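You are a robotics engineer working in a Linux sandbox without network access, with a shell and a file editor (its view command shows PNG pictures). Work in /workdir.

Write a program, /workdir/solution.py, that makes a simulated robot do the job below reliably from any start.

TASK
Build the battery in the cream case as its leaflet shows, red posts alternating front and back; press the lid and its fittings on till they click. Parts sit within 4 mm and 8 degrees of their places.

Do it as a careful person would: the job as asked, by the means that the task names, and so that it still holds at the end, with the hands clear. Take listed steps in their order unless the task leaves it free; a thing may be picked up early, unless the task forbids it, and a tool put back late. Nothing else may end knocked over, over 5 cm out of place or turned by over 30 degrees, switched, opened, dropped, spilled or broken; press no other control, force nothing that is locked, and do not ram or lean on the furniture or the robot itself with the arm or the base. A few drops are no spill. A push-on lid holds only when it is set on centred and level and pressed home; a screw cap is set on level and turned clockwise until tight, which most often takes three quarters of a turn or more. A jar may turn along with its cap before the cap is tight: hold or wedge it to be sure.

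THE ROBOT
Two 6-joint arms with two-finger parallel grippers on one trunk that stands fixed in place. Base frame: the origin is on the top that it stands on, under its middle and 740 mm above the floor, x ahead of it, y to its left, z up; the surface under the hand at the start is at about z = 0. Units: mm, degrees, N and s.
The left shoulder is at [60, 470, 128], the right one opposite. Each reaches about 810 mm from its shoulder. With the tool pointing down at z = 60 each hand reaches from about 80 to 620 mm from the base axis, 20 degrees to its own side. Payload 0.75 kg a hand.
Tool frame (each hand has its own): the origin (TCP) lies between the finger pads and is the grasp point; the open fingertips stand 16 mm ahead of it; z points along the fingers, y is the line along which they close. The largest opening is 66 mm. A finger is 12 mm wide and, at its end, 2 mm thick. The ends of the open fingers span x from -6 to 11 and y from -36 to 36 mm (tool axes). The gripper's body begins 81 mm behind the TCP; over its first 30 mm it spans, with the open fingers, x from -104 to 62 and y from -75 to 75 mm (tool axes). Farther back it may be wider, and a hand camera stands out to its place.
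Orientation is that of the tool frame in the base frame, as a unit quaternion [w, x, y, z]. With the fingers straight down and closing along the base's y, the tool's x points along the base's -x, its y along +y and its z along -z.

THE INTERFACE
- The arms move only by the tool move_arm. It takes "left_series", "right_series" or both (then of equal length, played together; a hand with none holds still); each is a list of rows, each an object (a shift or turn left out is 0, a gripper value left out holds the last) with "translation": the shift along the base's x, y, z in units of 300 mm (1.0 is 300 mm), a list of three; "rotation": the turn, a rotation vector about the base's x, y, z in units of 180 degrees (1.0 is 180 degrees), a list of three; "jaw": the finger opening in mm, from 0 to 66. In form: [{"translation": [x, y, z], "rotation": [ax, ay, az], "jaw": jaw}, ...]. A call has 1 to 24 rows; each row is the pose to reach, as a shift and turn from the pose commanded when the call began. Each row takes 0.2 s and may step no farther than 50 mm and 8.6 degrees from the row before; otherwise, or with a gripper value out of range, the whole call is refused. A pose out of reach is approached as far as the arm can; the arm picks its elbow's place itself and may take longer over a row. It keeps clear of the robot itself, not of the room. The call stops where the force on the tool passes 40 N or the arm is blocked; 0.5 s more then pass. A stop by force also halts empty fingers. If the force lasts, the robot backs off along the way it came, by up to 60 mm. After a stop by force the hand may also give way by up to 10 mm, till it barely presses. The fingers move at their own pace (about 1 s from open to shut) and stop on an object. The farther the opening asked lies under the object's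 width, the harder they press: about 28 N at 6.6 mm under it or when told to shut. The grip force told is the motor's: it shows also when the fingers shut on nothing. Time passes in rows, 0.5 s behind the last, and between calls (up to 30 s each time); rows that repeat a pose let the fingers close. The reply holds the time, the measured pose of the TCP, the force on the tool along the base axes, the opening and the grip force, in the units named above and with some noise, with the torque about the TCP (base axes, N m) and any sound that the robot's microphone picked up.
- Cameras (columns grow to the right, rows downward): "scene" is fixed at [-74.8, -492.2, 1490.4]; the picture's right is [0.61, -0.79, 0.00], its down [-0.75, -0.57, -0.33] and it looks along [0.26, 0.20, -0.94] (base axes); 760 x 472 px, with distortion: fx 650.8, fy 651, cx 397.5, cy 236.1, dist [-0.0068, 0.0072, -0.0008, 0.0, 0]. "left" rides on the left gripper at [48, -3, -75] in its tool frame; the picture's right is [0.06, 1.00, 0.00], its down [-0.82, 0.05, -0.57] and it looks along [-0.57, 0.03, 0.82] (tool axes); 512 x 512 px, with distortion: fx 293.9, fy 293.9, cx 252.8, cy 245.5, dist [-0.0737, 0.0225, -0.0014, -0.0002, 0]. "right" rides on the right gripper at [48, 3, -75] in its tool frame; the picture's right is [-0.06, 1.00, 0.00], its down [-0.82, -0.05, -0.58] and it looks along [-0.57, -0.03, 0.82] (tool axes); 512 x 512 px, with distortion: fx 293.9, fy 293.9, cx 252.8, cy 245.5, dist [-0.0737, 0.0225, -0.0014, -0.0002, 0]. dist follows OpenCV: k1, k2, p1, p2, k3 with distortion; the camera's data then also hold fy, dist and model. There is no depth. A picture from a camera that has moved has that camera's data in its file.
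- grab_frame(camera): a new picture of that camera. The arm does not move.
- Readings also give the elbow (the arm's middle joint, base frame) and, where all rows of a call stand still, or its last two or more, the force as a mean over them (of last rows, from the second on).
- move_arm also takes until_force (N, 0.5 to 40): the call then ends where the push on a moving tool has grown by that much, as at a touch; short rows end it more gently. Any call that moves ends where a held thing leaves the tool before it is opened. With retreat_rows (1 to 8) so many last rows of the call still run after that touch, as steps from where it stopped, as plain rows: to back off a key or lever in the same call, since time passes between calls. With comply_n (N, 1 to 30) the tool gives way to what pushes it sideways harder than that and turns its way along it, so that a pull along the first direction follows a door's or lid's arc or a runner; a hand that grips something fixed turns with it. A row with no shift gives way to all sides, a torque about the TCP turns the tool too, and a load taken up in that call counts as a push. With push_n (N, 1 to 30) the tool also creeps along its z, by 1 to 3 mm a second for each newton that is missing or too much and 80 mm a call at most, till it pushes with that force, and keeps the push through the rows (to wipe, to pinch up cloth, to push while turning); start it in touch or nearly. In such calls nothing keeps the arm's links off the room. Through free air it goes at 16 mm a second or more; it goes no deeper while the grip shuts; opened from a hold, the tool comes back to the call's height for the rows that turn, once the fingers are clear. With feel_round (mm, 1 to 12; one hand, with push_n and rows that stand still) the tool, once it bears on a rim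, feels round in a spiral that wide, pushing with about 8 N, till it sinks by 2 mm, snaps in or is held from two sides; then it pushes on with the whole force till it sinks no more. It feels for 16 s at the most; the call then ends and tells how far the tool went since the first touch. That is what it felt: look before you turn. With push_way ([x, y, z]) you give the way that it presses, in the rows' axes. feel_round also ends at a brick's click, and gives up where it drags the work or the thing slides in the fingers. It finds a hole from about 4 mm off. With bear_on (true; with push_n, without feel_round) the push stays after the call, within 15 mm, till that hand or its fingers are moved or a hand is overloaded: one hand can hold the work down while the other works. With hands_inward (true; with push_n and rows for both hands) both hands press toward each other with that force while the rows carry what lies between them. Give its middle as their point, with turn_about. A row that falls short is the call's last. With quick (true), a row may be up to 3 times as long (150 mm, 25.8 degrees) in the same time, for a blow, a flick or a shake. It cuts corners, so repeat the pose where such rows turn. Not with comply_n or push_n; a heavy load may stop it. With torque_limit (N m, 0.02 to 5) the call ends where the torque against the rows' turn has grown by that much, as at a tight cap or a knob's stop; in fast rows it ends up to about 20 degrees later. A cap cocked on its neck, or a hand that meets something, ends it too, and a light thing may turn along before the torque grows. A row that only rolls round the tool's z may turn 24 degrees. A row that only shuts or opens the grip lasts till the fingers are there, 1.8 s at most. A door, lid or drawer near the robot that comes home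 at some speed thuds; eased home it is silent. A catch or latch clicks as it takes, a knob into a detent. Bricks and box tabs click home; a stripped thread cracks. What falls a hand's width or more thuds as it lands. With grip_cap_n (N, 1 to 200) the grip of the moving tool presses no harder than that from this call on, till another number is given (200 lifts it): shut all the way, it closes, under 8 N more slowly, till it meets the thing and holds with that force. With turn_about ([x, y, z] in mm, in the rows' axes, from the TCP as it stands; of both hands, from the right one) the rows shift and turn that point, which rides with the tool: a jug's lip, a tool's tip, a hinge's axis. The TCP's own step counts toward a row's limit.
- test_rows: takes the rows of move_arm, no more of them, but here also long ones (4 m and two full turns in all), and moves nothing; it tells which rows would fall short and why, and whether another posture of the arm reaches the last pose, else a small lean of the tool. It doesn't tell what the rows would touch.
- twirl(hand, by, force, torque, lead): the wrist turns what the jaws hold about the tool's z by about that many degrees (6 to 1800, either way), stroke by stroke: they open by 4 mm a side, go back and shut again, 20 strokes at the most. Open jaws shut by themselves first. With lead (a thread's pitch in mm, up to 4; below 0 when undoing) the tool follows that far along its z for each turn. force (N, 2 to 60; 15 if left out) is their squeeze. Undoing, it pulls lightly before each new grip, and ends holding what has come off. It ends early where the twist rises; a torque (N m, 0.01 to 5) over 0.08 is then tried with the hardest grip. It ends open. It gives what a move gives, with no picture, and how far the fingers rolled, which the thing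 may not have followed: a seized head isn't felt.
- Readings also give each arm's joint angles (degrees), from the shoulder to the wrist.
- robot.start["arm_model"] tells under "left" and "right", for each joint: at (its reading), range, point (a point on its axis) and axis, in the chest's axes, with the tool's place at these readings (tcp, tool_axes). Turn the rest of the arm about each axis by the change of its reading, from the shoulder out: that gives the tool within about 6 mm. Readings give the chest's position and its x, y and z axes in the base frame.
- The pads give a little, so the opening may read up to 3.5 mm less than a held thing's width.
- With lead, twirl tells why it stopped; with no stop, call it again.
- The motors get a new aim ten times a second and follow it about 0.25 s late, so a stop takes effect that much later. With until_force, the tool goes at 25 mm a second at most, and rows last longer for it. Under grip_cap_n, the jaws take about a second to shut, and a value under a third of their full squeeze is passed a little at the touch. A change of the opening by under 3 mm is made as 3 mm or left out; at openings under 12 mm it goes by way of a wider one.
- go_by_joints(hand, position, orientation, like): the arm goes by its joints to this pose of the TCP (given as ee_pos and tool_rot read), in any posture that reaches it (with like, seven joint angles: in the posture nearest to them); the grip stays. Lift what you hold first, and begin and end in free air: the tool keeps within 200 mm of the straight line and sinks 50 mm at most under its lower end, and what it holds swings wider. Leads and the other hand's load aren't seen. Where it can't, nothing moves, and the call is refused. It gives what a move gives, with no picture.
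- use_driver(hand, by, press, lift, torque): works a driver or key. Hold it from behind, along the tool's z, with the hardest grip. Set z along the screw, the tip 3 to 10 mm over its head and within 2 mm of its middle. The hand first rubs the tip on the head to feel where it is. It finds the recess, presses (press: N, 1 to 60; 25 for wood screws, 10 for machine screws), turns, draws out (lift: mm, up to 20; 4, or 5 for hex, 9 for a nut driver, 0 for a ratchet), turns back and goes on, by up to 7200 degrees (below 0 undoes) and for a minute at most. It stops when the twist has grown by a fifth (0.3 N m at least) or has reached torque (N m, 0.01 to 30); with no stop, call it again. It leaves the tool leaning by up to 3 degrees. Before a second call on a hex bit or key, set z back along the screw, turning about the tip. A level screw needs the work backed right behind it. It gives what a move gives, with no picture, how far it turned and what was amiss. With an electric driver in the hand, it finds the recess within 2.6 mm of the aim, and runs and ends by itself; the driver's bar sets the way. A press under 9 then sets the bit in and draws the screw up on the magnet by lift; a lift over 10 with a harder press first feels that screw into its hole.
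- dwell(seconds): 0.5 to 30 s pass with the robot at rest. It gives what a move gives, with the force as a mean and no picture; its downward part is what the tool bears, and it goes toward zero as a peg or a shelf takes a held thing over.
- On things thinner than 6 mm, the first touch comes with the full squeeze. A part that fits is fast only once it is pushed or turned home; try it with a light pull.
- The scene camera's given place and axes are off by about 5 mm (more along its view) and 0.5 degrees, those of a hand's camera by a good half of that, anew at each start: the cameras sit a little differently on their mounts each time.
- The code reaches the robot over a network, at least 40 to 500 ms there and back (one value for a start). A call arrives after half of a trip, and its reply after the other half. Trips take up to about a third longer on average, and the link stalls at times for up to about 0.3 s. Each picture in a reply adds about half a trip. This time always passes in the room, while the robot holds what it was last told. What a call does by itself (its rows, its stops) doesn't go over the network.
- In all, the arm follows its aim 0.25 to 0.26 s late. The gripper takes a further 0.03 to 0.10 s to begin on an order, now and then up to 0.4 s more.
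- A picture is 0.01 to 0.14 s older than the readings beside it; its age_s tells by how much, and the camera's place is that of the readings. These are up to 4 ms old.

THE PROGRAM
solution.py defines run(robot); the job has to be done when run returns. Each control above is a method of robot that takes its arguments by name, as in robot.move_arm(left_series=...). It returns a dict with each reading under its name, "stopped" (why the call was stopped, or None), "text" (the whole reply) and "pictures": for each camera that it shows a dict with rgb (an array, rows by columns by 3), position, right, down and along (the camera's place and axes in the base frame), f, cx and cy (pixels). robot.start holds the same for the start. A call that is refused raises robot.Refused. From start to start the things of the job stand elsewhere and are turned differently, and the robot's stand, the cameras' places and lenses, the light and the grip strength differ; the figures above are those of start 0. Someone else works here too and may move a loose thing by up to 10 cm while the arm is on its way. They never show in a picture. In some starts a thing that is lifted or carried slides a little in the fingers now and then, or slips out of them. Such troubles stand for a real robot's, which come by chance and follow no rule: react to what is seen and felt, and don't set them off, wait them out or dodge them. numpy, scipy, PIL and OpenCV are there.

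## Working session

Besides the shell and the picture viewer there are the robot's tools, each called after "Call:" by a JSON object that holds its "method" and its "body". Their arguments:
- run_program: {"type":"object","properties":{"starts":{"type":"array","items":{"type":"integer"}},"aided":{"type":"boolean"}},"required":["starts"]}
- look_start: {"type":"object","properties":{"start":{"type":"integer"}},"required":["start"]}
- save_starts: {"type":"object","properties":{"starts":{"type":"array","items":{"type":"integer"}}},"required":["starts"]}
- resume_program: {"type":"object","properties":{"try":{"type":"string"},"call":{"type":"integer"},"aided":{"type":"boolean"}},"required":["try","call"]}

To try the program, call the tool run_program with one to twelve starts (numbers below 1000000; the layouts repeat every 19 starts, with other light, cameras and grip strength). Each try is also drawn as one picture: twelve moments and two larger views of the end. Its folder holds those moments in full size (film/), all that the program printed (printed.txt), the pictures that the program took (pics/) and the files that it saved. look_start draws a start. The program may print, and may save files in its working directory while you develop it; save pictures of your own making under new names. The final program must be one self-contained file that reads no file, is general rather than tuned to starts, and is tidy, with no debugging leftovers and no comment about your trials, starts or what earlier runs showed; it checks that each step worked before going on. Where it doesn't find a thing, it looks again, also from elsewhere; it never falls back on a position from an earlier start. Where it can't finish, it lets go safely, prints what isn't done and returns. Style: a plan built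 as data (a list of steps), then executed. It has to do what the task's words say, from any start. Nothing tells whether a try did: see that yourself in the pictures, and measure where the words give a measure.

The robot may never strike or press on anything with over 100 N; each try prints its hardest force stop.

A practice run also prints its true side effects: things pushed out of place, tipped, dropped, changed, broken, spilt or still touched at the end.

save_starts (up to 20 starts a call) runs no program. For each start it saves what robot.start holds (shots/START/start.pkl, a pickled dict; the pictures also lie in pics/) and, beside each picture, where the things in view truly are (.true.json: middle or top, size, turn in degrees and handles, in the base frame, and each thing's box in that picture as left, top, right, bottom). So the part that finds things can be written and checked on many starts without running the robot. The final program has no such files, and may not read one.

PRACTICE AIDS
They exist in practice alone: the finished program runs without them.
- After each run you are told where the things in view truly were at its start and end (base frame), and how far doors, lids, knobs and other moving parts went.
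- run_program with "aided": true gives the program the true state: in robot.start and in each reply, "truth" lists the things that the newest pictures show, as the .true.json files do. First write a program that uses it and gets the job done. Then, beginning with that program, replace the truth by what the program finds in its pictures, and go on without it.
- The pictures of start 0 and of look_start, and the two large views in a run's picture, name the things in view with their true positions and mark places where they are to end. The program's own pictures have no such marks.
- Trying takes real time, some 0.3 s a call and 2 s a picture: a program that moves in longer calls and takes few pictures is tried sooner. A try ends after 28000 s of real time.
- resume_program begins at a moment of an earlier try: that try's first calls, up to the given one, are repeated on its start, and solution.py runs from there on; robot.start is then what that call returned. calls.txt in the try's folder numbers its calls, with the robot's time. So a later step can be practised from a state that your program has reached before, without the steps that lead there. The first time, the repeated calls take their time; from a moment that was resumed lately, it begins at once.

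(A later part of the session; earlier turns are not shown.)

```bash
cd /workdir/dev; cat parts/p8_scout.py
```

```text
# ---------------------------------------------------------------- looking round

SIGHT = np.array([-np.sin(.19), 0, np.cos(.19)])  # in the tool's frame, the middle of the view past the fingers


class Scout(Hands):
    """Finds the case, calibrates the arms on it and finds the loose parts."""

    def __init__(self, bench):
        super().__init__(bench)
        self.mats, self.rounds = {}, 0

    def viewpoint(self, arm, point, distance, R):
        """The tool's pose, with the axes R, from which its camera has a point in the clear; None where it is unsafe."""
        T = pose(R, point - R @ (distance * SIGHT + arm.model.eye[:3, 3]))
        if strain(arm, T) < 1.2 and apply(T, OPEN_HAND[:, :3])[:, 2].min() > self.bench.ceiling() + 4:
            if room(OPEN_HAND, T, self.bench.fixtures).min() > 19:
                return T
        return None

    def looks(self, arm, poses):
        """A picture from each of these poses to which there is a free way."""
        for T in poses:
            try:
                self.travel(arm, T, 66)
            except Trouble:
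                self.rise(arm)
            else:
                yield arm.look()

    def survey_poses(self, arm, near=None):
        """Poses that show an arm's half of the bench, or what is near a point, in rows that fan out from its
        shoulder. The rows lie otherwise in each round."""
        poses, azimuths = [], range(-18, 110, 20) if arm.hand == 'right' else range(-30, -100, -22)
        for i, azimuth in enumerate(np.array(azimuths) + (7 * self.rounds + 10) % 20 - 10):
            for radius, lean in ((215, -24), (290, -6), (375, 2), (450, 14), (520, 28))[::(-1) ** i]:
                x, y, _ = SHOULDER[arm.hand] + rz(np.radians(azimuth)) @ (radius, 0, 0)
                T = pose(pointing(azimuth, lean), (x, y, max(self.bench.ceiling() + 20, 225)))
                if strain(arm, T) < 2 and room(OPEN_HAND, T, self.bench.fixtures).min() > 19:
                    if near is None or np.linalg.norm((apply(T, (0, 0, 200)) - near)[:2]) < 210:
                        poses.append(T)
        return poses

    def seek_case(self):
        """Looks over the middle of the bench, then everywhere, till a picture shows the open case."""
        arm, case = self.bench.right, self.bench.case
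        elsewhere = sorted(self.survey_poses(arm), key=lambda T: abs(T[1, 3] + 200) + abs(T[0, 3] - 230))
        for view in self.looks(arm, [pose(pointing(55, -4), (235, -215, 290))] + elsewhere):
            fit = find_case(view)
            if fit.score > .68:
                return self.bench.put(case, place(*apply(fit.T, (0, 0, 92))[:2], 0, yaw_of(fit.T)))
        raise Trouble('the case is not to be seen')

    def telling_poses(self, arm, distances, count):
        """The poses from which the case tells most about an arm's errors, in a short round."""
        options, T = [], self.bench.case.T
        for yaw, lean, roll, distance in itertools.product(range(-165 + 11 * self.rounds % 30, 180, 30), (-18, 0, 20, 40, 55), (-22, 0, 22), distances):
            tool = self.viewpoint(arm, apply(T, (0, 0, 92)), distance, pointing(yaw, lean) @ rx(np.radians(roll)))
            if tool is not None:
                J = np.c_[arm.model.sensitivity(arm.model.joints(tool), T), -np.eye(6)[:, [0, 1, 5]]]
                options.append((tool, J, spread(.3 * (distance / 200) ** 2, .15 * distance / 200)))
        covariance, chosen = np.diag(np.r_[np.zeros(42), 25, 25, .01]), []
        covariance[:42, :42] = arm.model.covariance
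        while options and len(chosen) < count:
            tool, J, noise = options.pop(int(np.argmax([np.linalg.slogdet(J @ covariance @ J.T + noise)[1] - np.linalg.slogdet(noise)[1]
                                                        for _, J, noise in options])))
            covariance = covariance - covariance @ J.T @ np.linalg.solve(J @ covariance @ J.T + noise, J @ covariance)
            chosen.append(tool)
        tour, q = [], arm.q
        while chosen:
            tour.append(chosen.pop(int(np.argmin([abs(arm.model.joints(tool) - q).max() for tool in chosen]))))
            q = arm.model.joints(tour[-1])
        return tour

    def calibrate(self, arm, doubt, distances, count):
        """Fits an arm's errors to many views of the case, and gives those views; none where they disagree."""
        case, guess, sightings, views, agreed = self.bench.case, self.bench.case.T, {}, [], set()
        arm.model.forget()
        prior = arm.model.errors, arm.model.covariance

        def sight(view):
            view.T = arm.model.tool(view.q) @ arm.model.eye
            fit = sight_case(view, case.T)
            if fit.score < .6 or fit.count < 100:
                return agreed
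            fit = refine([view], case.shape, fit.T, carried(spread(20, 10), place(z=92)), widths=(1, 1))
            seen = inv(view.T) @ fit.T
            sightings[view] = view.q, seen, .3 * fit.covariance + carried(spread(.2, .05), inv(seen))
            case.T, misfits = arm.model.solve(prior, sightings.values(), guess, doubt)
            note('  sighting', round(fit.score, 2), misfits.round(0))
            return {view for view, misfit in zip(sightings, misfits) if misfit < 150}

        for view in self.looks(arm, self.telling_poses(arm, distances, count)):
            views.append(view)
            agreed = sight(view)
            if len(views) > 5 and agreed.isdisjoint(views[-4:]):
                break
        for view in views:
            if view not in agreed:
                agreed = sight(view)
        if len(agreed) < .65 * count:
            arm.model.forget()
            self.rounds += 1
            return []
        return views

    def case_stayed(self):
        """Whether the case is where it was; if not, it is found anew."""
        before = self.bench.case.T
        self.seek_case()
        return min(np.linalg.norm(apply(inv(before) @ self.bench.case.T @ place(yaw=turn), (80, 0, 0)) - (80, 0, 0)) for turn in (0, 180)) < 3

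    def read_label(self, views):
        """Turns the case's frame so that its label is at the front, if need be after a look at both long sides."""
        arm, case = self.bench.right, self.bench.case
        for side in (-1, 1):
            if abs(label_side(views, case.T)) < .3:
                face, outward = apply(case.T, (0, 41 * side, 55)), side * case.T[:3, 1]
                tools = [self.viewpoint(arm, face, distance, pointing(yaw, lean))
                         for yaw in range(-180, 180, 20) for lean in (-30, -15, 0, 15, 30) for distance in (250, 320)]
                tools = sorted((T for T in tools if T is not None), key=lambda T: outward @ T[:3, :3] @ SIGHT)
                views = views + list(self.looks(arm, tools[:4:3]))
        note('label', label_side(views, case.T))
        if label_side(views, case.T) < 0:
            case.T = case.T @ place(yaw=180)

    def prepare(self):
        left, right = self.bench.left, self.bench.right
        for arm in (left, right):
            arm.anchor(HOME[arm.hand])
        views = {}
        for _ in range(4):
            if not views.get(right):
                self.seek_case()
                views[right] = self.calibrate(right, spread((30, 30, .01), (.01, .01, 15)), (190, 250), 12)
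            if views[right]:
                views[left] = self.calibrate(left, spread(.05, .02), (250, 320, 400, 480), 10)
                views[left] += self.looks(left, self.survey_poses(left) if views[left] else ())
                if not self.case_stayed():
                    views[right] = views[left] = []
                if views[left]:
                    break
        else:
            raise Trouble('the arms could not be calibrated on the case')
        views = views[right] + views[left] + list(self.looks(right, self.survey_poses(right)))
        for view in views:
            model = (left if view.hand == 'left' else right).model
            view.T = model.tool(view.q) @ model.eye
        self.mats = {hand: mat_colour([view for view in views if view.hand == hand]) for hand in SHOULDER}
        self.read_label(views)
        self.take_stock(views, True)

    def look_round(self, near=None):
        """Takes stock anew near a point, or of the whole bench."""
        self.rounds += 1
        bench, on_case = self.bench, not self.bench.case.lost and (near is None or self.bench.is_by_case(near, 60))
        arms = [bench.left] * bool(near is None or near[1] > 0) + [bench.right]
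        views = [view for arm in arms for view in self.looks(arm, self.survey_poses(arm, near))]
        if on_case:
            views += self.looks(bench.right, self.telling_poses(bench.right, (220, 260, 300), 8))
        self.take_stock(views, near is None, on_case)

    def find_lost(self, wanted=KINDS):
        """Looks for what is lost: where it last was, then all over the bench. A small part may lie under
        another; it is not sought till it is wanted."""
        def sought():
            return [part for part in self.bench.missing() if part.kind in wanted or not KINDS[part.kind].small]
        for part in sought():
            if part.lost and part.T is not None:
                self.look_round(part.T[:3, 3])
        for _ in range(2):
            if sought():
                self.look_round()

    def take_stock(self, views, whole, on_case=False):
        """Checks the loose parts that these pictures show, and looks in them for those that are lost."""
        bench, chart = self.bench, Chart(views, self.mats)
        if whole:
            bench.measure(chart)
        for part in bench.known():
            showing = chart.best_views(KINDS[part.kind], part.T, within=520)
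            if part.on is None and len(showing) > 2:
                if part is bench.case:
                    bench.put(part, bench.judge(part, part.T, showing, 2)[0])
                fit = bench.fit(part, part.T, showing, 2)
                if bench.likeness(part, fit.T, showing) > .42:
                    bench.put(part, fit.T)
                elif fit.count > 140:
                    note('stock: lost', part.kind, fit.score, fit.count)
                    bench.lose(part)
        tops = [(*bench.case.middle[:2], 115 if bench.lid.on else 92)] * on_case
        tops += [(*lid.middle[:2], 27) for lid in bench.loose('lid') if on_case and whole and not lid.lost]
        floors = [chart] + [Chart(views, self.mats, x - 140, x + 140, y - 140, y + 140, z) for x, y, z in tops]
        finds = [find for floor in floors for fallen in (False, True) for name in KINDS if bench.missing(name)
                 for find in self.find(floor, name, fallen)]
        for _, name, T in sorted(finds, key=lambda find: -find[0]):
            bench.claim(name, T)
        if whole:
            bench.measure(chart)
        bench.note_strays(chart)

    def find(self, chart, name, fallen):
        """Looks where the chart and the pictures' edges agree on a lost part of this kind. Plain finds are noted
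        at once; doubtful ones are given with their merit, to be weighed against each other."""
        bench, kind = self.bench, KINDS[name]
        free = ~chart.covered(bench.obstacles(), 2) & (chart.floor[..., 0] > -10) & (chart.floor[..., 1] < bench.tape + 150 * (name == 'pack'))
        rests = [shifted(rest, z=lift) for rest in (kind.falls if fallen else [UPRIGHT]) for lift in ((0, 12) if chart.level else (0,))]
        options = chart.candidates(kind, rests, free)
        for filled, T in itertools.islice(options, 2 * len(bench.missing(name)) + 14 + 8 * kind.small + 16 * bool(chart.level)):
            part, views = bench.missing(name)[0], chart.best_views(kind, T)
            if name == 'case' and T[:3, 0] @ part.T[:3, 0] < 0:
                T = T @ place(yaw=180)
            if views and not bench.is_taken(name, T):
                T, likeness = bench.judge(part, T, views, 6)
                merit = likeness + .35 * filled
                note('   find', name, round(filled, 2), round(merit - .35 * filled, 2), tw(T))
                if merit - .08 * fallen > .84 and bench.claim(name, T):
                    free &= ~chart.covered([part.solid], 2)
                    if not bench.missing(name):
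                        return
                elif merit > .69:
                    yield merit - .08 * fallen, name, T
```

```bash
cd /workdir/dev; cat parts/p6_*.py | sed -n 45,400p; cat parts/p6a*.py
```

```text
    def missing(self, kind=None):
        return [part for part in self.loose(kind) if part.lost]

    def base(self, step):
        return self.lid if step.on == 'lid' else self.case

    def known(self, but=None):
        return [part for part in self.parts if not part.lost and part is not but]

    def enclose(self, wall, boards):
        """Notes what is fixed: the table, the robot's mast and feet, the wall, and the leaflets, which lean back."""
        table, side, leaflets, lean = Shape(), Shape(), Shape(), np.radians(24)
        table.box(-900, 900, -900, 900, -100, 0)
        table.cylinder(0, 0, 55, 0, 600)
        for x, y, _ in SHOULDER.values():
            table.cylinder(x, y, 100, 0, 20)
            table.cylinder(x, y, 70, 0, 170)
        side.box(-900, 900, -300, 0, 0, 900)
        for y0, y1, x in boards:
            leaflets.box(x * np.cos(lean), x + 200, y0, y1, 0, x * np.sin(lean) + 330)
        self.fixtures = [(table, np.eye(4), 2e3), (side, wall, 2e3), (leaflets, pose(ry(lean)), 2e3)]
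        self.right.wall = apply(wall, [(-100, 0, 0), (60, 0, 0)])[:, 1].max()

    def measure(self, chart):
        """Takes from a chart of the whole bench where the mat ends, the tape that bounds this workplace, and bare spots."""
        seen = chart.count(COLOURS, 0) + .01
        mat = cv2.morphologyEx(np.uint8(chart.count(('mat',), 0) / seen > .2), cv2.MORPH_OPEN, np.ones((4, 4)))
        x, y = chart.floor[0, :, 0], chart.floor[:, 0, 1]
        ends = y[mat.argmax(0)]
        near, far = (np.median(ends[abs(x - at) < 80]) for at in (260, 440))
        slope = np.clip((far - near) / 180, -.08, .08)
        feet = np.maximum(x[-1 - mat[:, ::-1].argmax(1)], 500)
        feet = cv2.morphologyEx(cv2.medianBlur(np.float32(feet), 5), cv2.MORPH_CLOSE, np.ones((91, 1)))
        feet = feet.ravel()[:len(y) // 10 * 10].reshape(-1, 10).min(1) // 6 * 6
        cuts = np.r_[0, np.nonzero(np.diff(feet))[0] + 1, len(feet)]
        self.enclose(place(260, near, 0, np.degrees(slope)), [(y[10 * i], y[10 * j - 1] + 2, feet[i]) for i, j in zip(cuts, cuts[1:])])
        stripe = (chart.count(('yellow',), 0) / seen > .5).mean(1) * (y > 100)
        self.tape = y[stripe.argmax()] if stripe.max() > .15 else np.inf
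        for part in self.known():
            if abs(part.T[2, 3]) < 3:
                mat |= chart.covered([part.solid], 24 if part in (self.case, self.lid) else 12)
        clear = np.minimum(cv2.distanceTransform(mat, cv2.DIST_L2, 3) * chart.CELL, x + 20)
        self.spots = np.dstack([chart.floor[..., :2], clear])[::8, ::8].reshape(-1, 3)

    def note_strays(self, chart):
        """Takes from a chart the small things of the next workplace that stand near a fallen pack."""
        fallen = [part.solid for part in self.known() if part.on_face]
        own = np.any([chart.covered([part.solid for part in self.known()], 2, height) for height in (10, 22, 34, 46)], 0)
        free = chart.covered(fallen, 110) & ~own & (chart.floor[..., 1] > self.tape + 12)
        self.strays = chart.strays(free) if free.any() else []

    def is_bare(self, points):
        """Whether there is only mat, or a known part, under all of these points."""
        return (np.linalg.norm(points[:, None, :2] - self.spots[:, :2], axis=2) < self.spots[:, 2]).any(1).all()

    def is_by_case(self, point, within):
        return self.case.shape.distance(apply(inv(self.case.T), [(*point[:2], 50)]))[0] < within

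    def ceiling(self, but=None):
        """The height above which all is free. A pack that was lost near the case may stand on its rim."""
        tops = [apply(part.T, KINDS[part.kind].points)[:, 2].max() for part in self.known(but)]
        tops += [195 for part in self.missing('pack') if part.T is not None and self.is_by_case(part.middle, 60)]
        return max(tops + [145]) + 20

    def obstacles(self, but=None):
        return self.fixtures + [part.solid for part in self.known(but)] + self.strays

    def is_taken(self, kind, T):
        """Whether a part at T would lie within another."""
        core = apply(T, KINDS[kind].middle + .6 * (KINDS[kind].points - KINDS[kind].middle))
        return any((other.shape.distance(apply(inv(other.T), core)) < 0).mean() > .15 for other in self.known())

    def neighbours(self, T, views, but=None):
        """The parts that may hide a thing at T in these views."""
        eyes = np.array([view.T[:3, 3] for view in views])
        rays = (eyes[:, None] + np.linspace(.4, 1, 8)[:, None] * (T[:3, 3] - eyes)[:, None]).reshape(-1, 3)
        return [(other.shape, other.T) for other in self.known(but) if np.linalg.norm((rays - other.T[:3, 3])[:, :2], axis=1).min() < 110]

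    def put(self, part, T):
        """Notes a part's pose, and that of all that is fitted to it."""
        part.T, part.lost = twist(untwist(T)), False
        for other in self.parts:
            if other.on is part:
                self.put(other, part.T @ other.seat)

    def claim(self, kind, T):
        """Gives a lost part of this kind that pose. False where none is lost or the place is taken."""
        if not self.missing(kind) or self.is_taken(kind, T):
            return False
        self.put(self.missing(kind)[0], T)
        return True

    def ground(self):
        """Takes no part to lie lower than the table."""
        for part in self.known(self.case):
            part.T = shifted(part.T, z=-min(KINDS[part.kind].lowest(part.T) + .3, 0))

    def lose(self, part):
        part.lost = True
        for other in self.parts:
            if other.on is part:
                self.lose(other)

    def fit(self, part, T, views, mm, good=.5):
        """The part's best pose within about that many millimetres of T."""
        kind, fallen = KINDS[part.kind], tilt_of(T) > 20
        height, rock = (mm, .7 * mm) if part.kind == 'pack' else (.3, 2) if fallen and kind.round else (.6, .5)
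        if apply(T, kind.middle)[2] > 75:
            height, rock = mm, (1 + kind.small) * mm
        world = carried(spread((mm, mm, height), (rock, rock, 1.5 * mm)), pose(T[:3, :3].T, kind.middle))
        free = np.diag([1, 1, 1, 1, 1, not kind.round])
        others = self.neighbours(T, views, part)
        fit = locate(views, part.shape, T, free @ world @ free + spread(.01, .01), others, good + .15 * fallen,
                     widths=(6, 4, 3, 2, 1.5, 1, 1)[2 * (mm < 4):])
        if part.kind == 'pack' and tilt_of(fit.T) < 6:
            level = place(*apply(fit.T, (0, 0, 85)) - (0, 0, 85), yaw_of(fit.T))
            level = refine(views, part.shape, level, spread(2, (.3, .3, 2)), others)
            return level if level.score > fit.score - .05 else fit
        return fit

    def judge(self, part, T, views, mm):
        """The part's best pose near T or near one that looks much alike, and its likeness there. It is left lost."""
        fits, last = [], part.T
        for twin in [UPRIGHT] + [twin for twin in KINDS[part.kind].twins if tilt_of(T @ twin) < 120]:
            self.put(part, T @ twin)
            fits.append(self.fit(part, part.T, views, mm, .72 if part is self.case else .58))
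        self.put(part, max(fits, key=lambda fit: fit.evidence).T)
        found, part.T = (part.T, self.likeness(part, part.T, views)), last
        self.lose(part)
        return found

    def likeness(self, part, T, views):
        """The share of a part's edges that is found at T in pictures from afar, which need not quite agree."""
        fits = [refine([view], part.shape, T, spread(1.5, .01), self.neighbours(T, views, part), widths=(2, 1.5, 1)) for view in views]
        return sum(fit.score * fit.count for fit in fits) / max(sum(fit.count for fit in fits), 150)

    def check_rest(self, part, fit, views):
        """Checks that a small part does not rest otherwise than is thought. End for end, a round one shows
        little more than one further ring."""
        kind = KINDS[part.kind]
        poses = [place(*apply(fit.T, kind.middle)[:2], 0, yaw) @ rest for rest in [UPRIGHT] + kind.falls
                 for yaw in range(0, 360, 360 if kind.round and abs(rest[2, 2]) > .9 else 30)]
        trials = [(T, .55, .12) for T in poses if T[:3, 2] @ fit.T[:3, 2] < .5] + [(fit.T @ twin, .5, .04) for twin in kind.twins if kind.round]
        fits = [(self.fit(part, T, views, 4, -1), least, margin) for T, least, margin in trials]
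        better = [other for other, least, margin in fits if other.score > least and other.evidence > fit.evidence + margin * other.count]
        other = max((item[0] for item in fits), key=lambda other: other.evidence) #dev
        note('  otherwise', part.kind, round(fit.score, 2), fit.count, round(other.score, 2), other.count, round(tilt_of(other.T)))
        if better:
            self.put(part, max(better, key=lambda other: other.evidence).T)
            raise Trouble('the %s has fallen over' % part.kind)

    def confirm(self, part, views, mm):
        """Notes where exactly these pictures show a part; the last of them has to show it by itself.
        False where its place is out of their sight."""
        kind, fit = KINDS[part.kind], self.fit(part, part.T, views, mm)
        if fit.count < 15:
            return False
        if kind.small and (fit.score < .5 or len(part.tried) > 1):
            self.check_rest(part, fit, views)
        last = refine(views[-1:], part.shape, fit.T, spread(.7, .1), self.neighbours(fit.T, views, part), widths=(1.5, 1))
        note('confirm', part.kind, round(fit.score, 2), fit.count, round(last.score, 2), last.count, tw(inv(part.T) @ fit.T))
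        if fit.score < (.38 if mm > 2 else .3) or (last.count > 30 and last.score < .28):
            self.lose(part)
            raise Trouble('the %s is not where it was' % part.kind)
        self.put(part, fit.T)
        return True


# ---------------------------------------------------------------- finding things in pictures

def level_grid(x0, x1, y0, y1, z, cell):
    """Points of a level plane; rows run along y, columns along x."""
    x, y = np.meshgrid(np.arange(x0, x1, cell), np.arange(y0, y1, cell))
    return np.stack([x, y, 0 * x + z], -1).astype(np.float32)


def rim_template(yaw, scale, cell):
    half = int(104 / cell)
    x, y, _ = np.moveaxis(level_grid(-half * cell, (half + 1) * cell, -half * cell, (half + 1) * cell, 0, cell) @ rz(np.radians(yaw)), -1, 0) / scale
    across = np.minimum(abs(abs(x)[..., None] - (0, 28, 56, 84)).min(2), abs(abs(y) - 39.5))
    outside = np.maximum(abs(x) - 84, abs(y) - 39.5).clip(0)
    lines = np.exp(-.5 * (np.maximum(across, outside) / 3) ** 2)
    near = outside < 8
    lines = (lines - lines[near].mean()) * near
    return (lines / abs(lines).sum()).astype(np.float32)


def find_case(view, cell=2.5):
    """The open case in one picture, by the bright lines of its rim; either end may be taken for +."""
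    x, y, _ = view.on_level([(253, 140)], 92)[0]
    grid = level_grid(x - 260, x + 260, y - 260, y + 260, 92, cell)
    pixels = view.pixels(grid)
    white = np.log(sample(cv2.GaussianBlur(view.rgb.min(2), (0, 0), .8), pixels) + 20)
    ridges = cv2.morphologyEx(white, cv2.MORPH_TOPHAT, cv2.getStructuringElement(cv2.MORPH_ELLIPSE, (5, 5)))
    ridges = (ridges / (ridges + .15) * view.shows(pixels)).astype(np.float32)
    peaks = []
    for yaw in range(0, 180, 4):
        for scale in (.95, 1, 1.05):
            match = cv2.filter2D(ridges, -1, rim_template(yaw, scale, cell), borderType=cv2.BORDER_CONSTANT)
            peaks.append((match.max(), match.argmax(), yaw, scale))
    best, tried = Fit(np.eye(4), None, 0, 0), []
    doubt = carried(spread((2.5, 2.5, 6), (3, 3, 1.5)), place(z=92))
    for _, index, yaw, scale in sorted(peaks, reverse=True):
        rim = view.T[:3, 3] + (grid.reshape(-1, 3)[index] - view.T[:3, 3]) / scale
        if best.score > .7 or len(tried) == 4:
            break
        if all(np.linalg.norm(rim - other) > 14 for other in tried):
            tried.append(rim)
            fit = locate([view], KINDS['case'].shape, place(*rim - (0, 0, 92), yaw), doubt, good=.72)
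            for fit in [fit] + [refine([view], KINDS['case'].shape, fit.T @ place(x), doubt) for x in (-28, 28)]:
                best = fit if fit.evidence > best.evidence and fit.count > 150 else best
    return best


def sight_case(view, guess):
    """The open case near a guess or anywhere else in the picture. A fit that is off by one cell also looks fair."""
    shape, doubt = KINDS['case'].shape, carried(spread(3, 1.2), place(z=92))
    fit = locate([view], shape, guess, doubt, good=.7, searches=1)
    fit = max([fit] + [refine([view], shape, fit.T @ place(x), doubt) for x in (-28, 28)], key=lambda fit: fit.evidence)
    if fit.score < .78:
        fit = max(fit, find_case(view), key=lambda fit: fit.evidence)
    return fit if fit.T[:3, 0] @ guess[:3, 0] > 0 else Fit(fit.T @ place(yaw=180), fit.covariance, fit.score, fit.count)


def label_side(views, T):
    """Above 0 where the case's blue label and red + are on the side -y of T, below 0 where they are on the other."""
    def patch(xs, zs):
        return np.array([(x, -40.8, z) for x in xs for z in zs])
    patches = patch(range(-40, 41, 5), (24, 30, 36, 57)), patch((-76, -62), (60, 74)), patch(range(-40, 41, 10), (64, 84))
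    evidence = 0
    for way, face in ((1, T), (-1, T @ place(yaw=180))):
        found = []
        for view in views:
            eye, pixels = apply(inv(face), view.T[:3, 3]), [view.pixels(apply(face, points)) for points in patches]
            if -eye[1] - 41 > .2 * np.linalg.norm(eye) and view.shows(np.vstack(pixels)).all():
                label, plus, plain = (np.log(sample(view.rgb, at) + 10).mean(0) for at in pixels)
                found.append((label - plain) @ BLUE + (plus - plain) @ RED)
        if found:
            evidence += way * (max(found) - .18)
    return evidence


# Each colour as its lead in green and in blue over the mat's, in logarithms of the camera's values.
SHADES = {'mat': [(0, 0)], 'wood': [(-.05, -.5), (-.03, -.25)], 'cream': [(-.04, -.045)], 'lead': [(-.065, .055)], 'dark': [],
          'red': [(-.46, -.72), (-.3, -.42)], 'yellow': [(.3, -.85), (.17, -.55)], 'blue': [(-.11, .62), (-.1, .42)],
          'green': [(.3, .13), (.19, .08)]}
COLOURS = list(SHADES)


def chroma(view):
    logs = np.log(cv2.GaussianBlur(view.rgb.astype(np.float32), (0, 0), 1.) + 4)
    return logs @ np.float32([GREEN, BLUE, BRIGHT * .577]).T


def mat_colour(views):
    """The commonest colour of the bench, in the pictures of one camera."""
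    grid, found = level_grid(100, 500, -560, 400, 0, 8).reshape(-1, 3), []
    for view in views:
        pixels = view.pixels(grid)
        found.append(sample(chroma(view), pixels)[view.shows(pixels), :2])
    counts, green, blue = np.histogram2d(*np.vstack(found).T, bins=120, range=((-.3, .3), (-.3, .3)))
    i, j = np.unravel_index(cv2.GaussianBlur(counts, (0, 0), 2).argmax(), counts.shape)
    return np.array([green[i], blue[j]]) + .0025


def colour_labels(view, mat):
    """The index in COLOURS of each pixel; one more than the last where the fingers are."""
    values = chroma(view) - np.float32([*mat, 0])
    shades = [(index, shade) for index, name in enumerate(COLOURS) for shade in SHADES[name]]
    nearest = np.argmin([(values[..., 0] - g) ** 2 + (values[..., 1] - b) ** 2 for _, (g, b) in shades], 0)
    labels = np.uint8([index for index, _ in shades])[nearest]
    light = values[..., 2]
    usual = np.percentile(light[view.masked == 0], 65)
    labels[(light < usual - 1.25) & np.isin(labels, [COLOURS.index(name) for name in ('mat', 'cream', 'lead')])] = COLOURS.index('dark')
    labels[view.masked > 0] = len(COLOURS)
    return labels


def red_share(view, mat, T):
    """How much of the collar that is to be red on a pack at T is red in the picture."""
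    collar = [(6 * np.cos(a), 6 * np.sin(a) - POST_Y, 86) for a in np.arange(0, 6.2, .4)]
    return sample(np.uint8(colour_labels(view, mat) == COLOURS.index('red')), view.pixels(apply(T, collar))).mean()


class Chart:
    """For each cell of the space over a floor, how many pictures show which colour along a ray through it.
    A cell within a part shows that part's colour from everywhere; one through which the mat is seen is empty."""

    CELL, LAYER = 2., 6.

    def __init__(self, views, mats, x0=-40, x1=640, y0=-760, y1=420, level=0):
        self.views, self.level, self.origin = views, level, np.array([x0, y0, self.LAYER / 2])
        blocks = level_grid(x0 + 1.5 * self.CELL, x1, y0 + 1.5 * self.CELL, y1, level, 4 * self.CELL)
        self.votes = np.zeros((19, 4 * blocks.shape[0], 4 * blocks.shape[1], len(COLOURS)), np.uint8)
        self.floor = level_grid(x0, x0 + self.CELL * self.votes.shape[2], y0, y0 + self.CELL * self.votes.shape[1], level, self.CELL)
        one_hot = np.eye(len(COLOURS) + 1, len(COLOURS), dtype=np.uint8)
        for view in views:
            if view.labels is None:
                view.labels = colour_labels(view, mats[view.hand])
            near = np.linalg.norm(blocks - view.T[:3, 3], axis=2) < 540
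            left, top, wide, high = cv2.boundingRect(near.astype(np.uint8))
            window = blocks[top:top + high, left:left + wide]
            for layer, votes in enumerate(self.votes if wide else ()):
                pixels = view.pixels(window + (0, 0, (layer + .5) * self.LAYER)).clip(-500, 1000).astype(np.float32)
                seen = cv2.remap(view.labels, cv2.resize(pixels, None, fx=4, fy=4), None, cv2.INTER_NEAREST, borderValue=len(COLOURS))
                votes[4 * top:4 * (top + high), 4 * left:4 * (left + wide)] += one_hot.take(seen, 0)

    def count(self, colours, layers=slice(None)):
        return sum(self.votes[layers, ..., COLOURS.index(name)] for name in colours)

    def share(self, colours):
        """How surely each cell is filled with one of these colours, from 0 to 1."""
        pro, ground, total = (self.count(names).astype(np.float32) for names in (colours, ('mat', 'wood'), COLOURS))
        return pro / (.7 * pro + 1.2 * ground + .3 * total + .4)

    def cells(self, x, y, z):
        return tuple(np.round((value - origin) / step).astype(int).clip(0, size - 1) for value, origin, step, size
                     in zip((z, y, x), self.origin[::-1], (self.LAYER, self.CELL, self.CELL), self.votes.shape))

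    def covered(self, things, margin, height=10):
        """The floor's cells over which, at a height, these things lie within a margin."""
        mask = np.zeros(self.floor.shape[:2], bool)
        for shape, T, span in things:
            near = np.linalg.norm(self.floor - T[:3, 3], axis=2) < span + margin
            mask[near] |= shape.distance(apply(inv(T), self.floor[near] + (0, 0, height))) < margin
        return mask

    def strays(self, free):
        """Small things of any colour that stand on the free floor, as obstacles."""
        found = []
        for share, layer in itertools.product(map(self.share, (METAL, ['red'], ['cream'], ['yellow'])), (2, 4)):
            radius = cv2.distanceTransform(cv2.medianBlur(np.uint8((share[layer] > .8) & free), 3), cv2.DIST_L2, 5) * self.CELL
            while radius.max() > 7:
                cell, shape = np.unravel_index(radius.argmax(), radius.shape), Shape()
                shape.cylinder(0, 0, radius[cell] - 2.5, 0, (layer + 1) * self.LAYER)
                found.append((shape, pose(p=self.floor[cell]), radius[cell] + 30))
                radius[np.linalg.norm(self.floor - self.floor[cell], axis=2) < radius[cell]] = 0
        return found

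    def candidates(self, kind, rests, free):
        """The poses on the free floor, best first, in which a part would fill cells of its colours, with others around."""
        share, red = self.share(kind.colours) * free, self.share(('red',))
        return heapq.merge(*(self.places(kind, rest, free, share, red) for rest in rests), key=lambda option: -option[0])

    def places(self, kind, rest, free, share, red):
        rng, span = np.random.default_rng(0), np.abs(apply(rest, kind.points)).max(0) + 14
        points = rng.uniform(-1, 1, (9000, 3)) * span
        points[:, 2] = (abs(points[:, 2]) // self.LAYER + .5) * self.LAYER
        points = points[(points[:, 2] > rest[2, 3] * (rest[2, 2] > .9)) & (points[:, 2] < 112)]
        depth = kind.shape.distance(apply(inv(rest), points))
        inside, around = points[(depth < -1) & (depth > -9)], points[(depth > 3) & (depth < 11)]

        def merit(spots, samples):
            def mean(volume, points):
                c, s = np.cos(np.radians(spots[:, 2:])), np.sin(np.radians(spots[:, 2:]))
                x, y, z = points.T
                return volume[self.cells(spots[:, :1] + c * x - s * y, spots[:, 1:2] + s * x + c * y, z)].mean(1)
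            mark = 0 if kind.mark is None else .4 * (mean(red, apply(rest, kind.mark + np.outer((-5, 0, 5), (1, 0, 0)))) - .5)
            return mean(share, inside[:samples]) - mean(share, around[:samples]) + mark

        stride = 1 + int(span[:2].max() / 45)
        layer = share[self.cells(0, 0, apply(rest, kind.middle)[2])[0]]
        rows, columns = np.nonzero(((layer > .45) & (cv2.blur(layer, (int(span[:2].max() * 1.2),) * 2) < layer - .12))[::stride, ::stride])
        seeds = np.c_[columns, rows] * stride * self.CELL + self.origin[:2]
        period = 1 if kind.round and rest[2, 2] ** 2 > .9 else 360 // len(kind.turns) if rest[2, 2] > .9 else 360
        yaws = np.arange(0, period, 9)
        scores = np.array([merit(np.c_[seeds, np.full(len(seeds), yaw)], 60) for yaw in yaws])
        while True:
            scores[:, ~free[rows * stride, columns * stride]] = -1
            if not scores.size or scores.max() < .2:
                return
            turn, seed = np.unravel_index(scores.argmax(), scores.shape)
            first = spot = np.r_[seeds[seed], yaws[turn]]
            for scatter in (1, 1, .5, .25):
                spots = spot + rng.standard_normal((120, 3)) * scatter * (2 * stride, 2 * stride, 8 * (period > 1))
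                values = merit(spots, 400)
                spot = spots[np.argsort(-values)[:5]].mean(0)
            yield values.max(), place(spot[0], spot[1], self.level, spot[2]) @ rest
            for x, y, yaw in (first, spot):
                alike = abs((yaws - yaw + period / 2) % period - period / 2) < 30
                scores[np.ix_(alike, np.hypot(*(seeds - (x, y)).T) < .55 * span[:2].min())] = -1

    def best_views(self, kind, T, count=6, within=1500):
        """The nearest pictures that hold most of a part."""
        points = apply(T, kind.points[::3])
        ranks = [np.linalg.norm(view.T[:3, 3] - points.mean(0)) / (view.shows(view.pixels(points)).mean() + .01) ** 2 for view in self.views]
        return [self.views[i] for i in np.argsort(ranks)[:count][::-1] if ranks[i] < within]
```

```bash
cd /workdir/dev; cat parts/p9*.py
```

```text
# ---------------------------------------------------------------- the job

HOVER = 5.5


class Step:
    """One part to fit: its seat on the case or lid, how far it slides in, its play there, and how far above that
    it is lined up. One that clicks rests a little above its seat before, and has spots on its top to press."""

    def __init__(self, name, kind, on, seat, depth, play, rests=0., press_at=(), hover=HOVER):
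        self.name, self.kind, self.on, self.seat = name, kind, on, seat
        self.depth, self.play, self.rests, self.press_at, self.hover = depth, play, rests, press_at, hover


PLAN = (
    [Step('pack in cell %d' % (i + 1), 'pack', 'case', place(CELL_X[i], 0, 5, 180 * (i % 2)), 87, 1.1) for i in (0, 2, 4, 1, 3, 5)]
    + [Step('link from cell %d to %d' % (i + 1, i + 2), 'link', 'case', place(CELL_X[i] + 14, POST_Y * (-1) ** i, 93), 16, 1.6)
       for i in (0, 2, 4, 1, 3)]
    + [Step('pillar on cell %d' % (i + 1), 'pillar', 'case', place(CELL_X[i], -POST_Y, 93), 16, 1.6) for i in (0, 5)]
    + [Step('lid', 'lid', 'case', place(0, 0, 88), 4, 1.1, 1.3, [(x, 5, 39) for x in (0, -56, 56)], hover=32),
       Step('charge eye', 'eye', 'lid', place(14, -26, 29), 8, 1., 5.7, [(0, 0, 20)])]
    + [Step('vent strip at the %s end' % end, 'strip', 'lid', place(x, 9, 31), 8, 1., 1.5, [(x, 0, 20) for x in (0, -26, 26)])
       for end, x in (('+', -42), ('-', 42))]
    + [Step(kind, kind, 'lid', place(x, -POST_Y, 27), 20, 1.2, 3, [(0, 0, 23)]) for kind, x in (('red cap', -70), ('black cap', 70))]
)


class NoPlan(Trouble):
    """There is no way to go on with things as they are known."""


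class Fitter(Scout):
    """Carries out the steps of the plan."""

    def __init__(self, bench):
        super().__init__(bench)
        self.clicked = []

    def see_base(self, base, view):
        """Finds the case or the lid anew in a picture that shows only a part of it. True where it was found.
        One that has moved far counts as not found, since it might be taken one cell off."""
        others = self.bench.neighbours(base.T, [view], base)
        fit = refine([view], base.shape, base.T, spread((1.2, 1.2, .5), (.15, .15, .4)), others)
        if fit.count > 25 and fit.score < .62:
            wider = locate([view], base.shape, base.T, spread((5, 5, .5), (.15, .15, 2.5)), others, good=.65)
            fit = wider if wider.score > fit.score + .05 else fit
        note('  base %.2f %d' % (fit.score, fit.count), tw(inv(base.T) @ fit.T))
        moved, turned = apart(base.T, fit.T)
        if fit.count > 25 and fit.score > .45 and moved + 1.5 * turned < 5:
            self.bench.put(self.bench.case, fit.T @ inv(base.seat) if base.on else fit.T)
            return fit.count > (30 if fit.score > .7 else 60)
        return False

    def fetch(self, step):
        """Takes a part for this step into the right hand, if need be after moving it or its neighbour to a better spot."""
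        for _ in range(6):
            self.bench.ground()
            parts = sorted((part for part in self.bench.loose(step.kind) if not part.lost),
                           key=lambda part: len(part.tried) + np.linalg.norm(part.middle - SHOULDER['right']) / 500)
            parts = [part for part in parts if part.middle[2] > 75] or parts
            if not parts:
                raise NoPlan('no %s is to be found' % step.kind)
            for part in parts:
                plan = self.plan_for_seat(part, step)
                if plan:
                    note('  direct', tw(part.T), round(plan.cost, 1), round(tilt_of(plan.hold)))
                    return self.pick(part, plan)
            remedy = self.plan_remedy(parts, step)
            if remedy is None:
                break
            remedy()
        for part in parts:
            self.bench.lose(part)
        raise NoPlan('no %s can be gripped where it lies' % step.kind)

    def bring(self, arm, step, again):
        """Carries the held part over its seat. Where it hides all of what it goes on, or did not go in before,
        looks at both from beside the case."""
        base, part = self.bench.base(step), self.held
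        seatings = self.seatings(arm, part, self.in_hand, arm.width, step)
        if not seatings:
            raise Trouble('the %s cannot be seated as it is held' % part.kind)
        seat = part.seat = seatings[0][1]

        def above(aside=0):
            T = shifted(base.T @ place(y=aside) @ seat @ inv(self.in_hand), z=step.depth + 25)
            return self.raised(arm, T, self.travel_height(part.kind, self.in_hand))
        beside = [aside for aside in (115, -115) if np.isfinite(self.stance(arm, above(aside), arm.width, self.bench.obstacles(part)))]
        for aside in beside + [0] if again or step.kind == 'lid' else [0] + beside:
            self.travel(arm, above(aside))
            view = arm.look(2)
            self.see_held(arm, view, *(1.5, 2, 0) * bool(aside and again))
            if self.see_base(base, view):
                if aside:
                    self.travel(arm, above())
                return seat
        self.bench.lose(self.bench.case)
        raise Trouble('the case is not where it was')

    def height(self, arm, step, seat):
        """How far the held part is above its seat."""
        return (inv(self.bench.base(step).T @ seat) @ arm.tool @ self.in_hand)[2, 3]

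    def line_up(self, arm, step, seat, gap):
        """Brings the held part to that gap above the mouth of its seat, by what the camera shows of both."""
        base, kind = self.bench.base(step), KINDS[step.kind]
        for attempt in range(8):
            view = arm.look(2)
            f1 = self.see_held(arm, view)
            self.see_base(base, view)
            mouth = base.T @ shifted(seat, z=step.depth)
            note('  see %.2f' % f1.score, tw(inv(mouth) @ self.held.T))
            if arm.reply['right_wrist_force'][2] > 25:
                raise Trouble('something is in the way of the %s' % step.kind)
            if arm.correct(mouth @ inv(self.in_hand), self.in_hand[:3, 3], gap, step.play * (.55 + .06 * attempt),
                           5 if kind.round else .8 * abs(kind.points[:, :2]).max(), gap == step.hover):
                return

    def enter(self, arm, step, seat):
        """Lines the held part up above its seat and lets it in. False where it lands on a rim."""
        if not arm.line(shifted(self.bench.base(step).T @ seat @ inv(self.in_hand), z=step.depth + step.hover + 1.5), 15):
            raise Trouble('something is in the way of the %s' % step.kind)
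        for gap in sorted({step.hover, HOVER}, reverse=True):
            self.line_up(arm, step, seat, gap)
        for mm in (6.5 + min(self.height(arm, step, seat) - step.depth, 9), 4):
            arm.sink(self.in_hand[:3, 3], mm)
            self.check_held()
            note('  sunk %.1f' % (step.depth - self.height(arm, step, seat)), arm.reply['right_wrist_force'])
            if step.depth - self.height(arm, step, seat) > min(3.5, step.depth / 6):
                return True
        return False

    def lower(self, arm, step, seat):
        """Lets the part down into its seat. True where it got there, or as near as it does before it clicks."""
        base = self.bench.base(step)
        for slack in (2.2, 5.5):
            arm.line(shifted(base.T @ seat @ inv(self.in_hand), z=-2), 12, free=False)
            f1 = self.see_held(arm, arm.look(2), 1.5, 1.5)
            note('  lowered %.2f' % f1.score, tw(inv(base.T @ seat) @ self.held.T), arm.reply['right_wrist_force'], arm.reply['stopped'])
            if self.height(arm, step, seat) < step.rests + slack:
                return True
        return False

    def insert(self, arm, step):
        """Brings the held part into its seat and presses it if it is to click; where it sticks, tries a little aside."""
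        clicks = arm.clicks
        for attempt, aside in enumerate(((0, 0), (0, 0), (1, 0), (-1, 0), (0, 1), (0, -1))):
            seat = self.bring(arm, step, attempt > 0)
            if self.enter(arm, step, shifted(seat, *np.multiply(aside, step.play))) and self.lower(arm, step, seat):
                if step.press_at and arm.clicks <= clicks:
                    arm.press(self.in_hand[:3, 3])
                if not step.press_at or self.height(arm, step, seat) < step.rests + 1.2:
                    return
            if step.press_at and arm.clicks > clicks:
                return
            self.rise(arm, step.depth + step.hover + 15)
        raise Trouble('the %s does not go in' % step.kind)

    def press_with_fingertips(self, arm, part, step):
        """Presses a fitting home from above with the shut fingers."""
        obstacles, clicks = self.bench.obstacles(part), arm.clicks
        for spot in step.press_at:
            point = apply(part.T, spot)
            tools = [pose(R, point - R @ TIPS) for R in (pointing(yaw_of(part.T) + yaw, lean) for yaw in range(0, 360, 90) for lean in (0, 12, -12))]
            costs = [self.stance(arm, T, 0, obstacles) + (tilt_of(T) - 180) ** 2 / 400 + .1 * abs(arm.model.joints(T)[5] - arm.q[5]) for T in tools]
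            if arm.clicks <= clicks and np.isfinite(min(costs)):
                T = tools[np.argmin(costs)]
                self.travel(arm, self.raised(arm, T, self.travel_height()), 0)
                arm.line(shifted(T, z=step.rests + 6), 15)
                arm.settle(shifted(T, z=step.rests + 6), TIPS)
                arm.line(shifted(T, z=step.rests - 1), 6, free=False)
                arm.press(TIPS)
                self.rise(arm)

    def inspect(self, arm, part, widely=False, again=False):
        """Looks, from here and if need be from elsewhere, where the case has got to, and how the part sits on it.
        A pack is judged by its red post."""
        bench, kind, views, found = self.bench, KINDS[part.kind], [], False
        tools = [self.viewpoint(arm, apply(part.T, 2 * kind.middle), 215, pointing(yaw, lean)) for yaw in range(-180, 180, 30) for lean in (-15, 0, 15)]
        tools = sorted((T for T in tools if T is not None), key=lambda T: abs(arm.model.joints(T) - arm.q).max())
        for view in self.looks(arm, tools[:1] + tools[5::6][:2]):
            views.append(view)
            found |= self.see_base(bench.lid if bench.lid.on else bench.case, view)
            doubt = spread((1.2, 1.2, 1.5), (.7, .7, .01 if kind.round else 1.5))
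            fit = locate(views, part.shape, part.T, doubt * (1 + 3 * widely), bench.neighbours(part.T, views, part), searches=2 * widely)
            if part.kind == 'pack':
                fit.score = red_share(view, self.mats[arm.hand], part.T)
            note('  inspect %.2f %d' % (fit.score, fit.count), tw(inv(part.T) @ fit.T))
            if found and fit.score > .42:
                break
        if not views:
            raise Trouble('the %s cannot be looked at' % part.kind)
        if found or again:
            return fit
        bench.lose(bench.case)
        self.find_lost(())
        return self.inspect(arm, part, widely, True)

    def may_have_dropped_in(self, part, step):
        """Whether a part left the fingers over its seat; a small one, close over it."""
        if part.seat is None:
            return False
        x, y, z = (part.T - self.bench.base(step).T @ part.seat)[:3, 3]
        return np.hypot(x, y) < 25 and (z < step.depth + 12 or not KINDS[part.kind].small)

    def fit(self, step):
        """Fits one part, and checks it by eye and, if it is to click, by ear."""
        bench, arm, base = self.bench, self.bench.right, self.bench.base(step)
        self.fetch(step)
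        part, clicks, doubt = self.held, arm.clicks, None
        part.seat = None
        try:
            self.insert(arm, step)
            self.release(arm, min(arm.width + 9, 62))
        except Slipped as error:
            if not self.may_have_dropped_in(part, step):
                raise
            doubt = error
            self.rise(arm)
        part.on = base
        bench.put(base, base.T)
        try:
            seen = self.inspect(arm, part).score > (.26 if not doubt else .6 if part.kind == 'link' else .36)
            if step.press_at and arm.clicks <= clicks and (seen or not doubt):
                self.press_with_fingertips(arm, part, step)
                fit = self.inspect(arm, part, arm.clicks <= clicks)
                seen, part.T = fit.score > .4, fit.T if arm.clicks <= clicks else part.T
        except (Trouble, arm.robot.Refused):
            seen = not doubt
        if not (arm.clicks > clicks if step.press_at else seen):
            part.on, part.lost = None, not seen
            raise doubt or Trouble('the %s does not sit home' % step.kind)
        self.clicked += [(part, step)] * bool(step.press_at)

    def secure(self):
        """Where a catch was heard to let go again, presses each fitting once more. True where all are home."""
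        arm = self.bench.right
        for part, step in self.clicked:
            if arm.clicks + self.bench.left.clicks < len(self.clicked):
                self.press_with_fingertips(arm, part, step)
        return arm.clicks + self.bench.left.clicks >= len(self.clicked)

    def recover(self, step, afresh):
        """Frees the hands, presses home what has come loose and finds what has gone astray; afresh, it looks
        over the whole bench."""
        if self.held:
            self.put_back()
        for arm in (self.bench.right, self.bench.left):
            self.rise(arm)
        self.secure()
        if afresh:
            self.look_round()
        self.find_lost([step.kind])

    def carry_out(self, step):
        troubles = []
        while len(troubles) < 12 and sum(isinstance(trouble, NoPlan) for trouble in troubles) < 3:
            try:
                if troubles:
                    self.recover(step, isinstance(troubles[-1], NoPlan))
                return self.fit(step)
            except (Trouble, self.bench.right.robot.Refused) as error:
                troubles.append(error)
                note('TROUBLE', step.name, error)
        raise Trouble(troubles[-1])

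    def clear_hands(self):
        for action in [self.put_back] * bool(self.held) + [lambda: self.park(self.bench.right), lambda: self.park(self.bench.left)]:
            try:
                action()
            except (Trouble, self.bench.right.robot.Refused) as error:
                print('While clearing the hands:', error)


def run(robot):
    fitter, steps = Fitter(Bench(robot, [step.kind for step in PLAN])), list(PLAN)
    try:
        fitter.prepare()
        fitter.find_lost()
        while steps:
            fitter.carry_out(steps[0])
            steps.pop(0)
        print('The battery is built.' if fitter.secure() else 'Not done: a fitting has come loose again.')
    except (Trouble, robot.Refused) as error:
        print('Stopped: %s. Not done: %s.' % (error, ', '.join(step.name for step in steps) or 'pressing a loose fitting home'))
    fitter.clear_hands()
```

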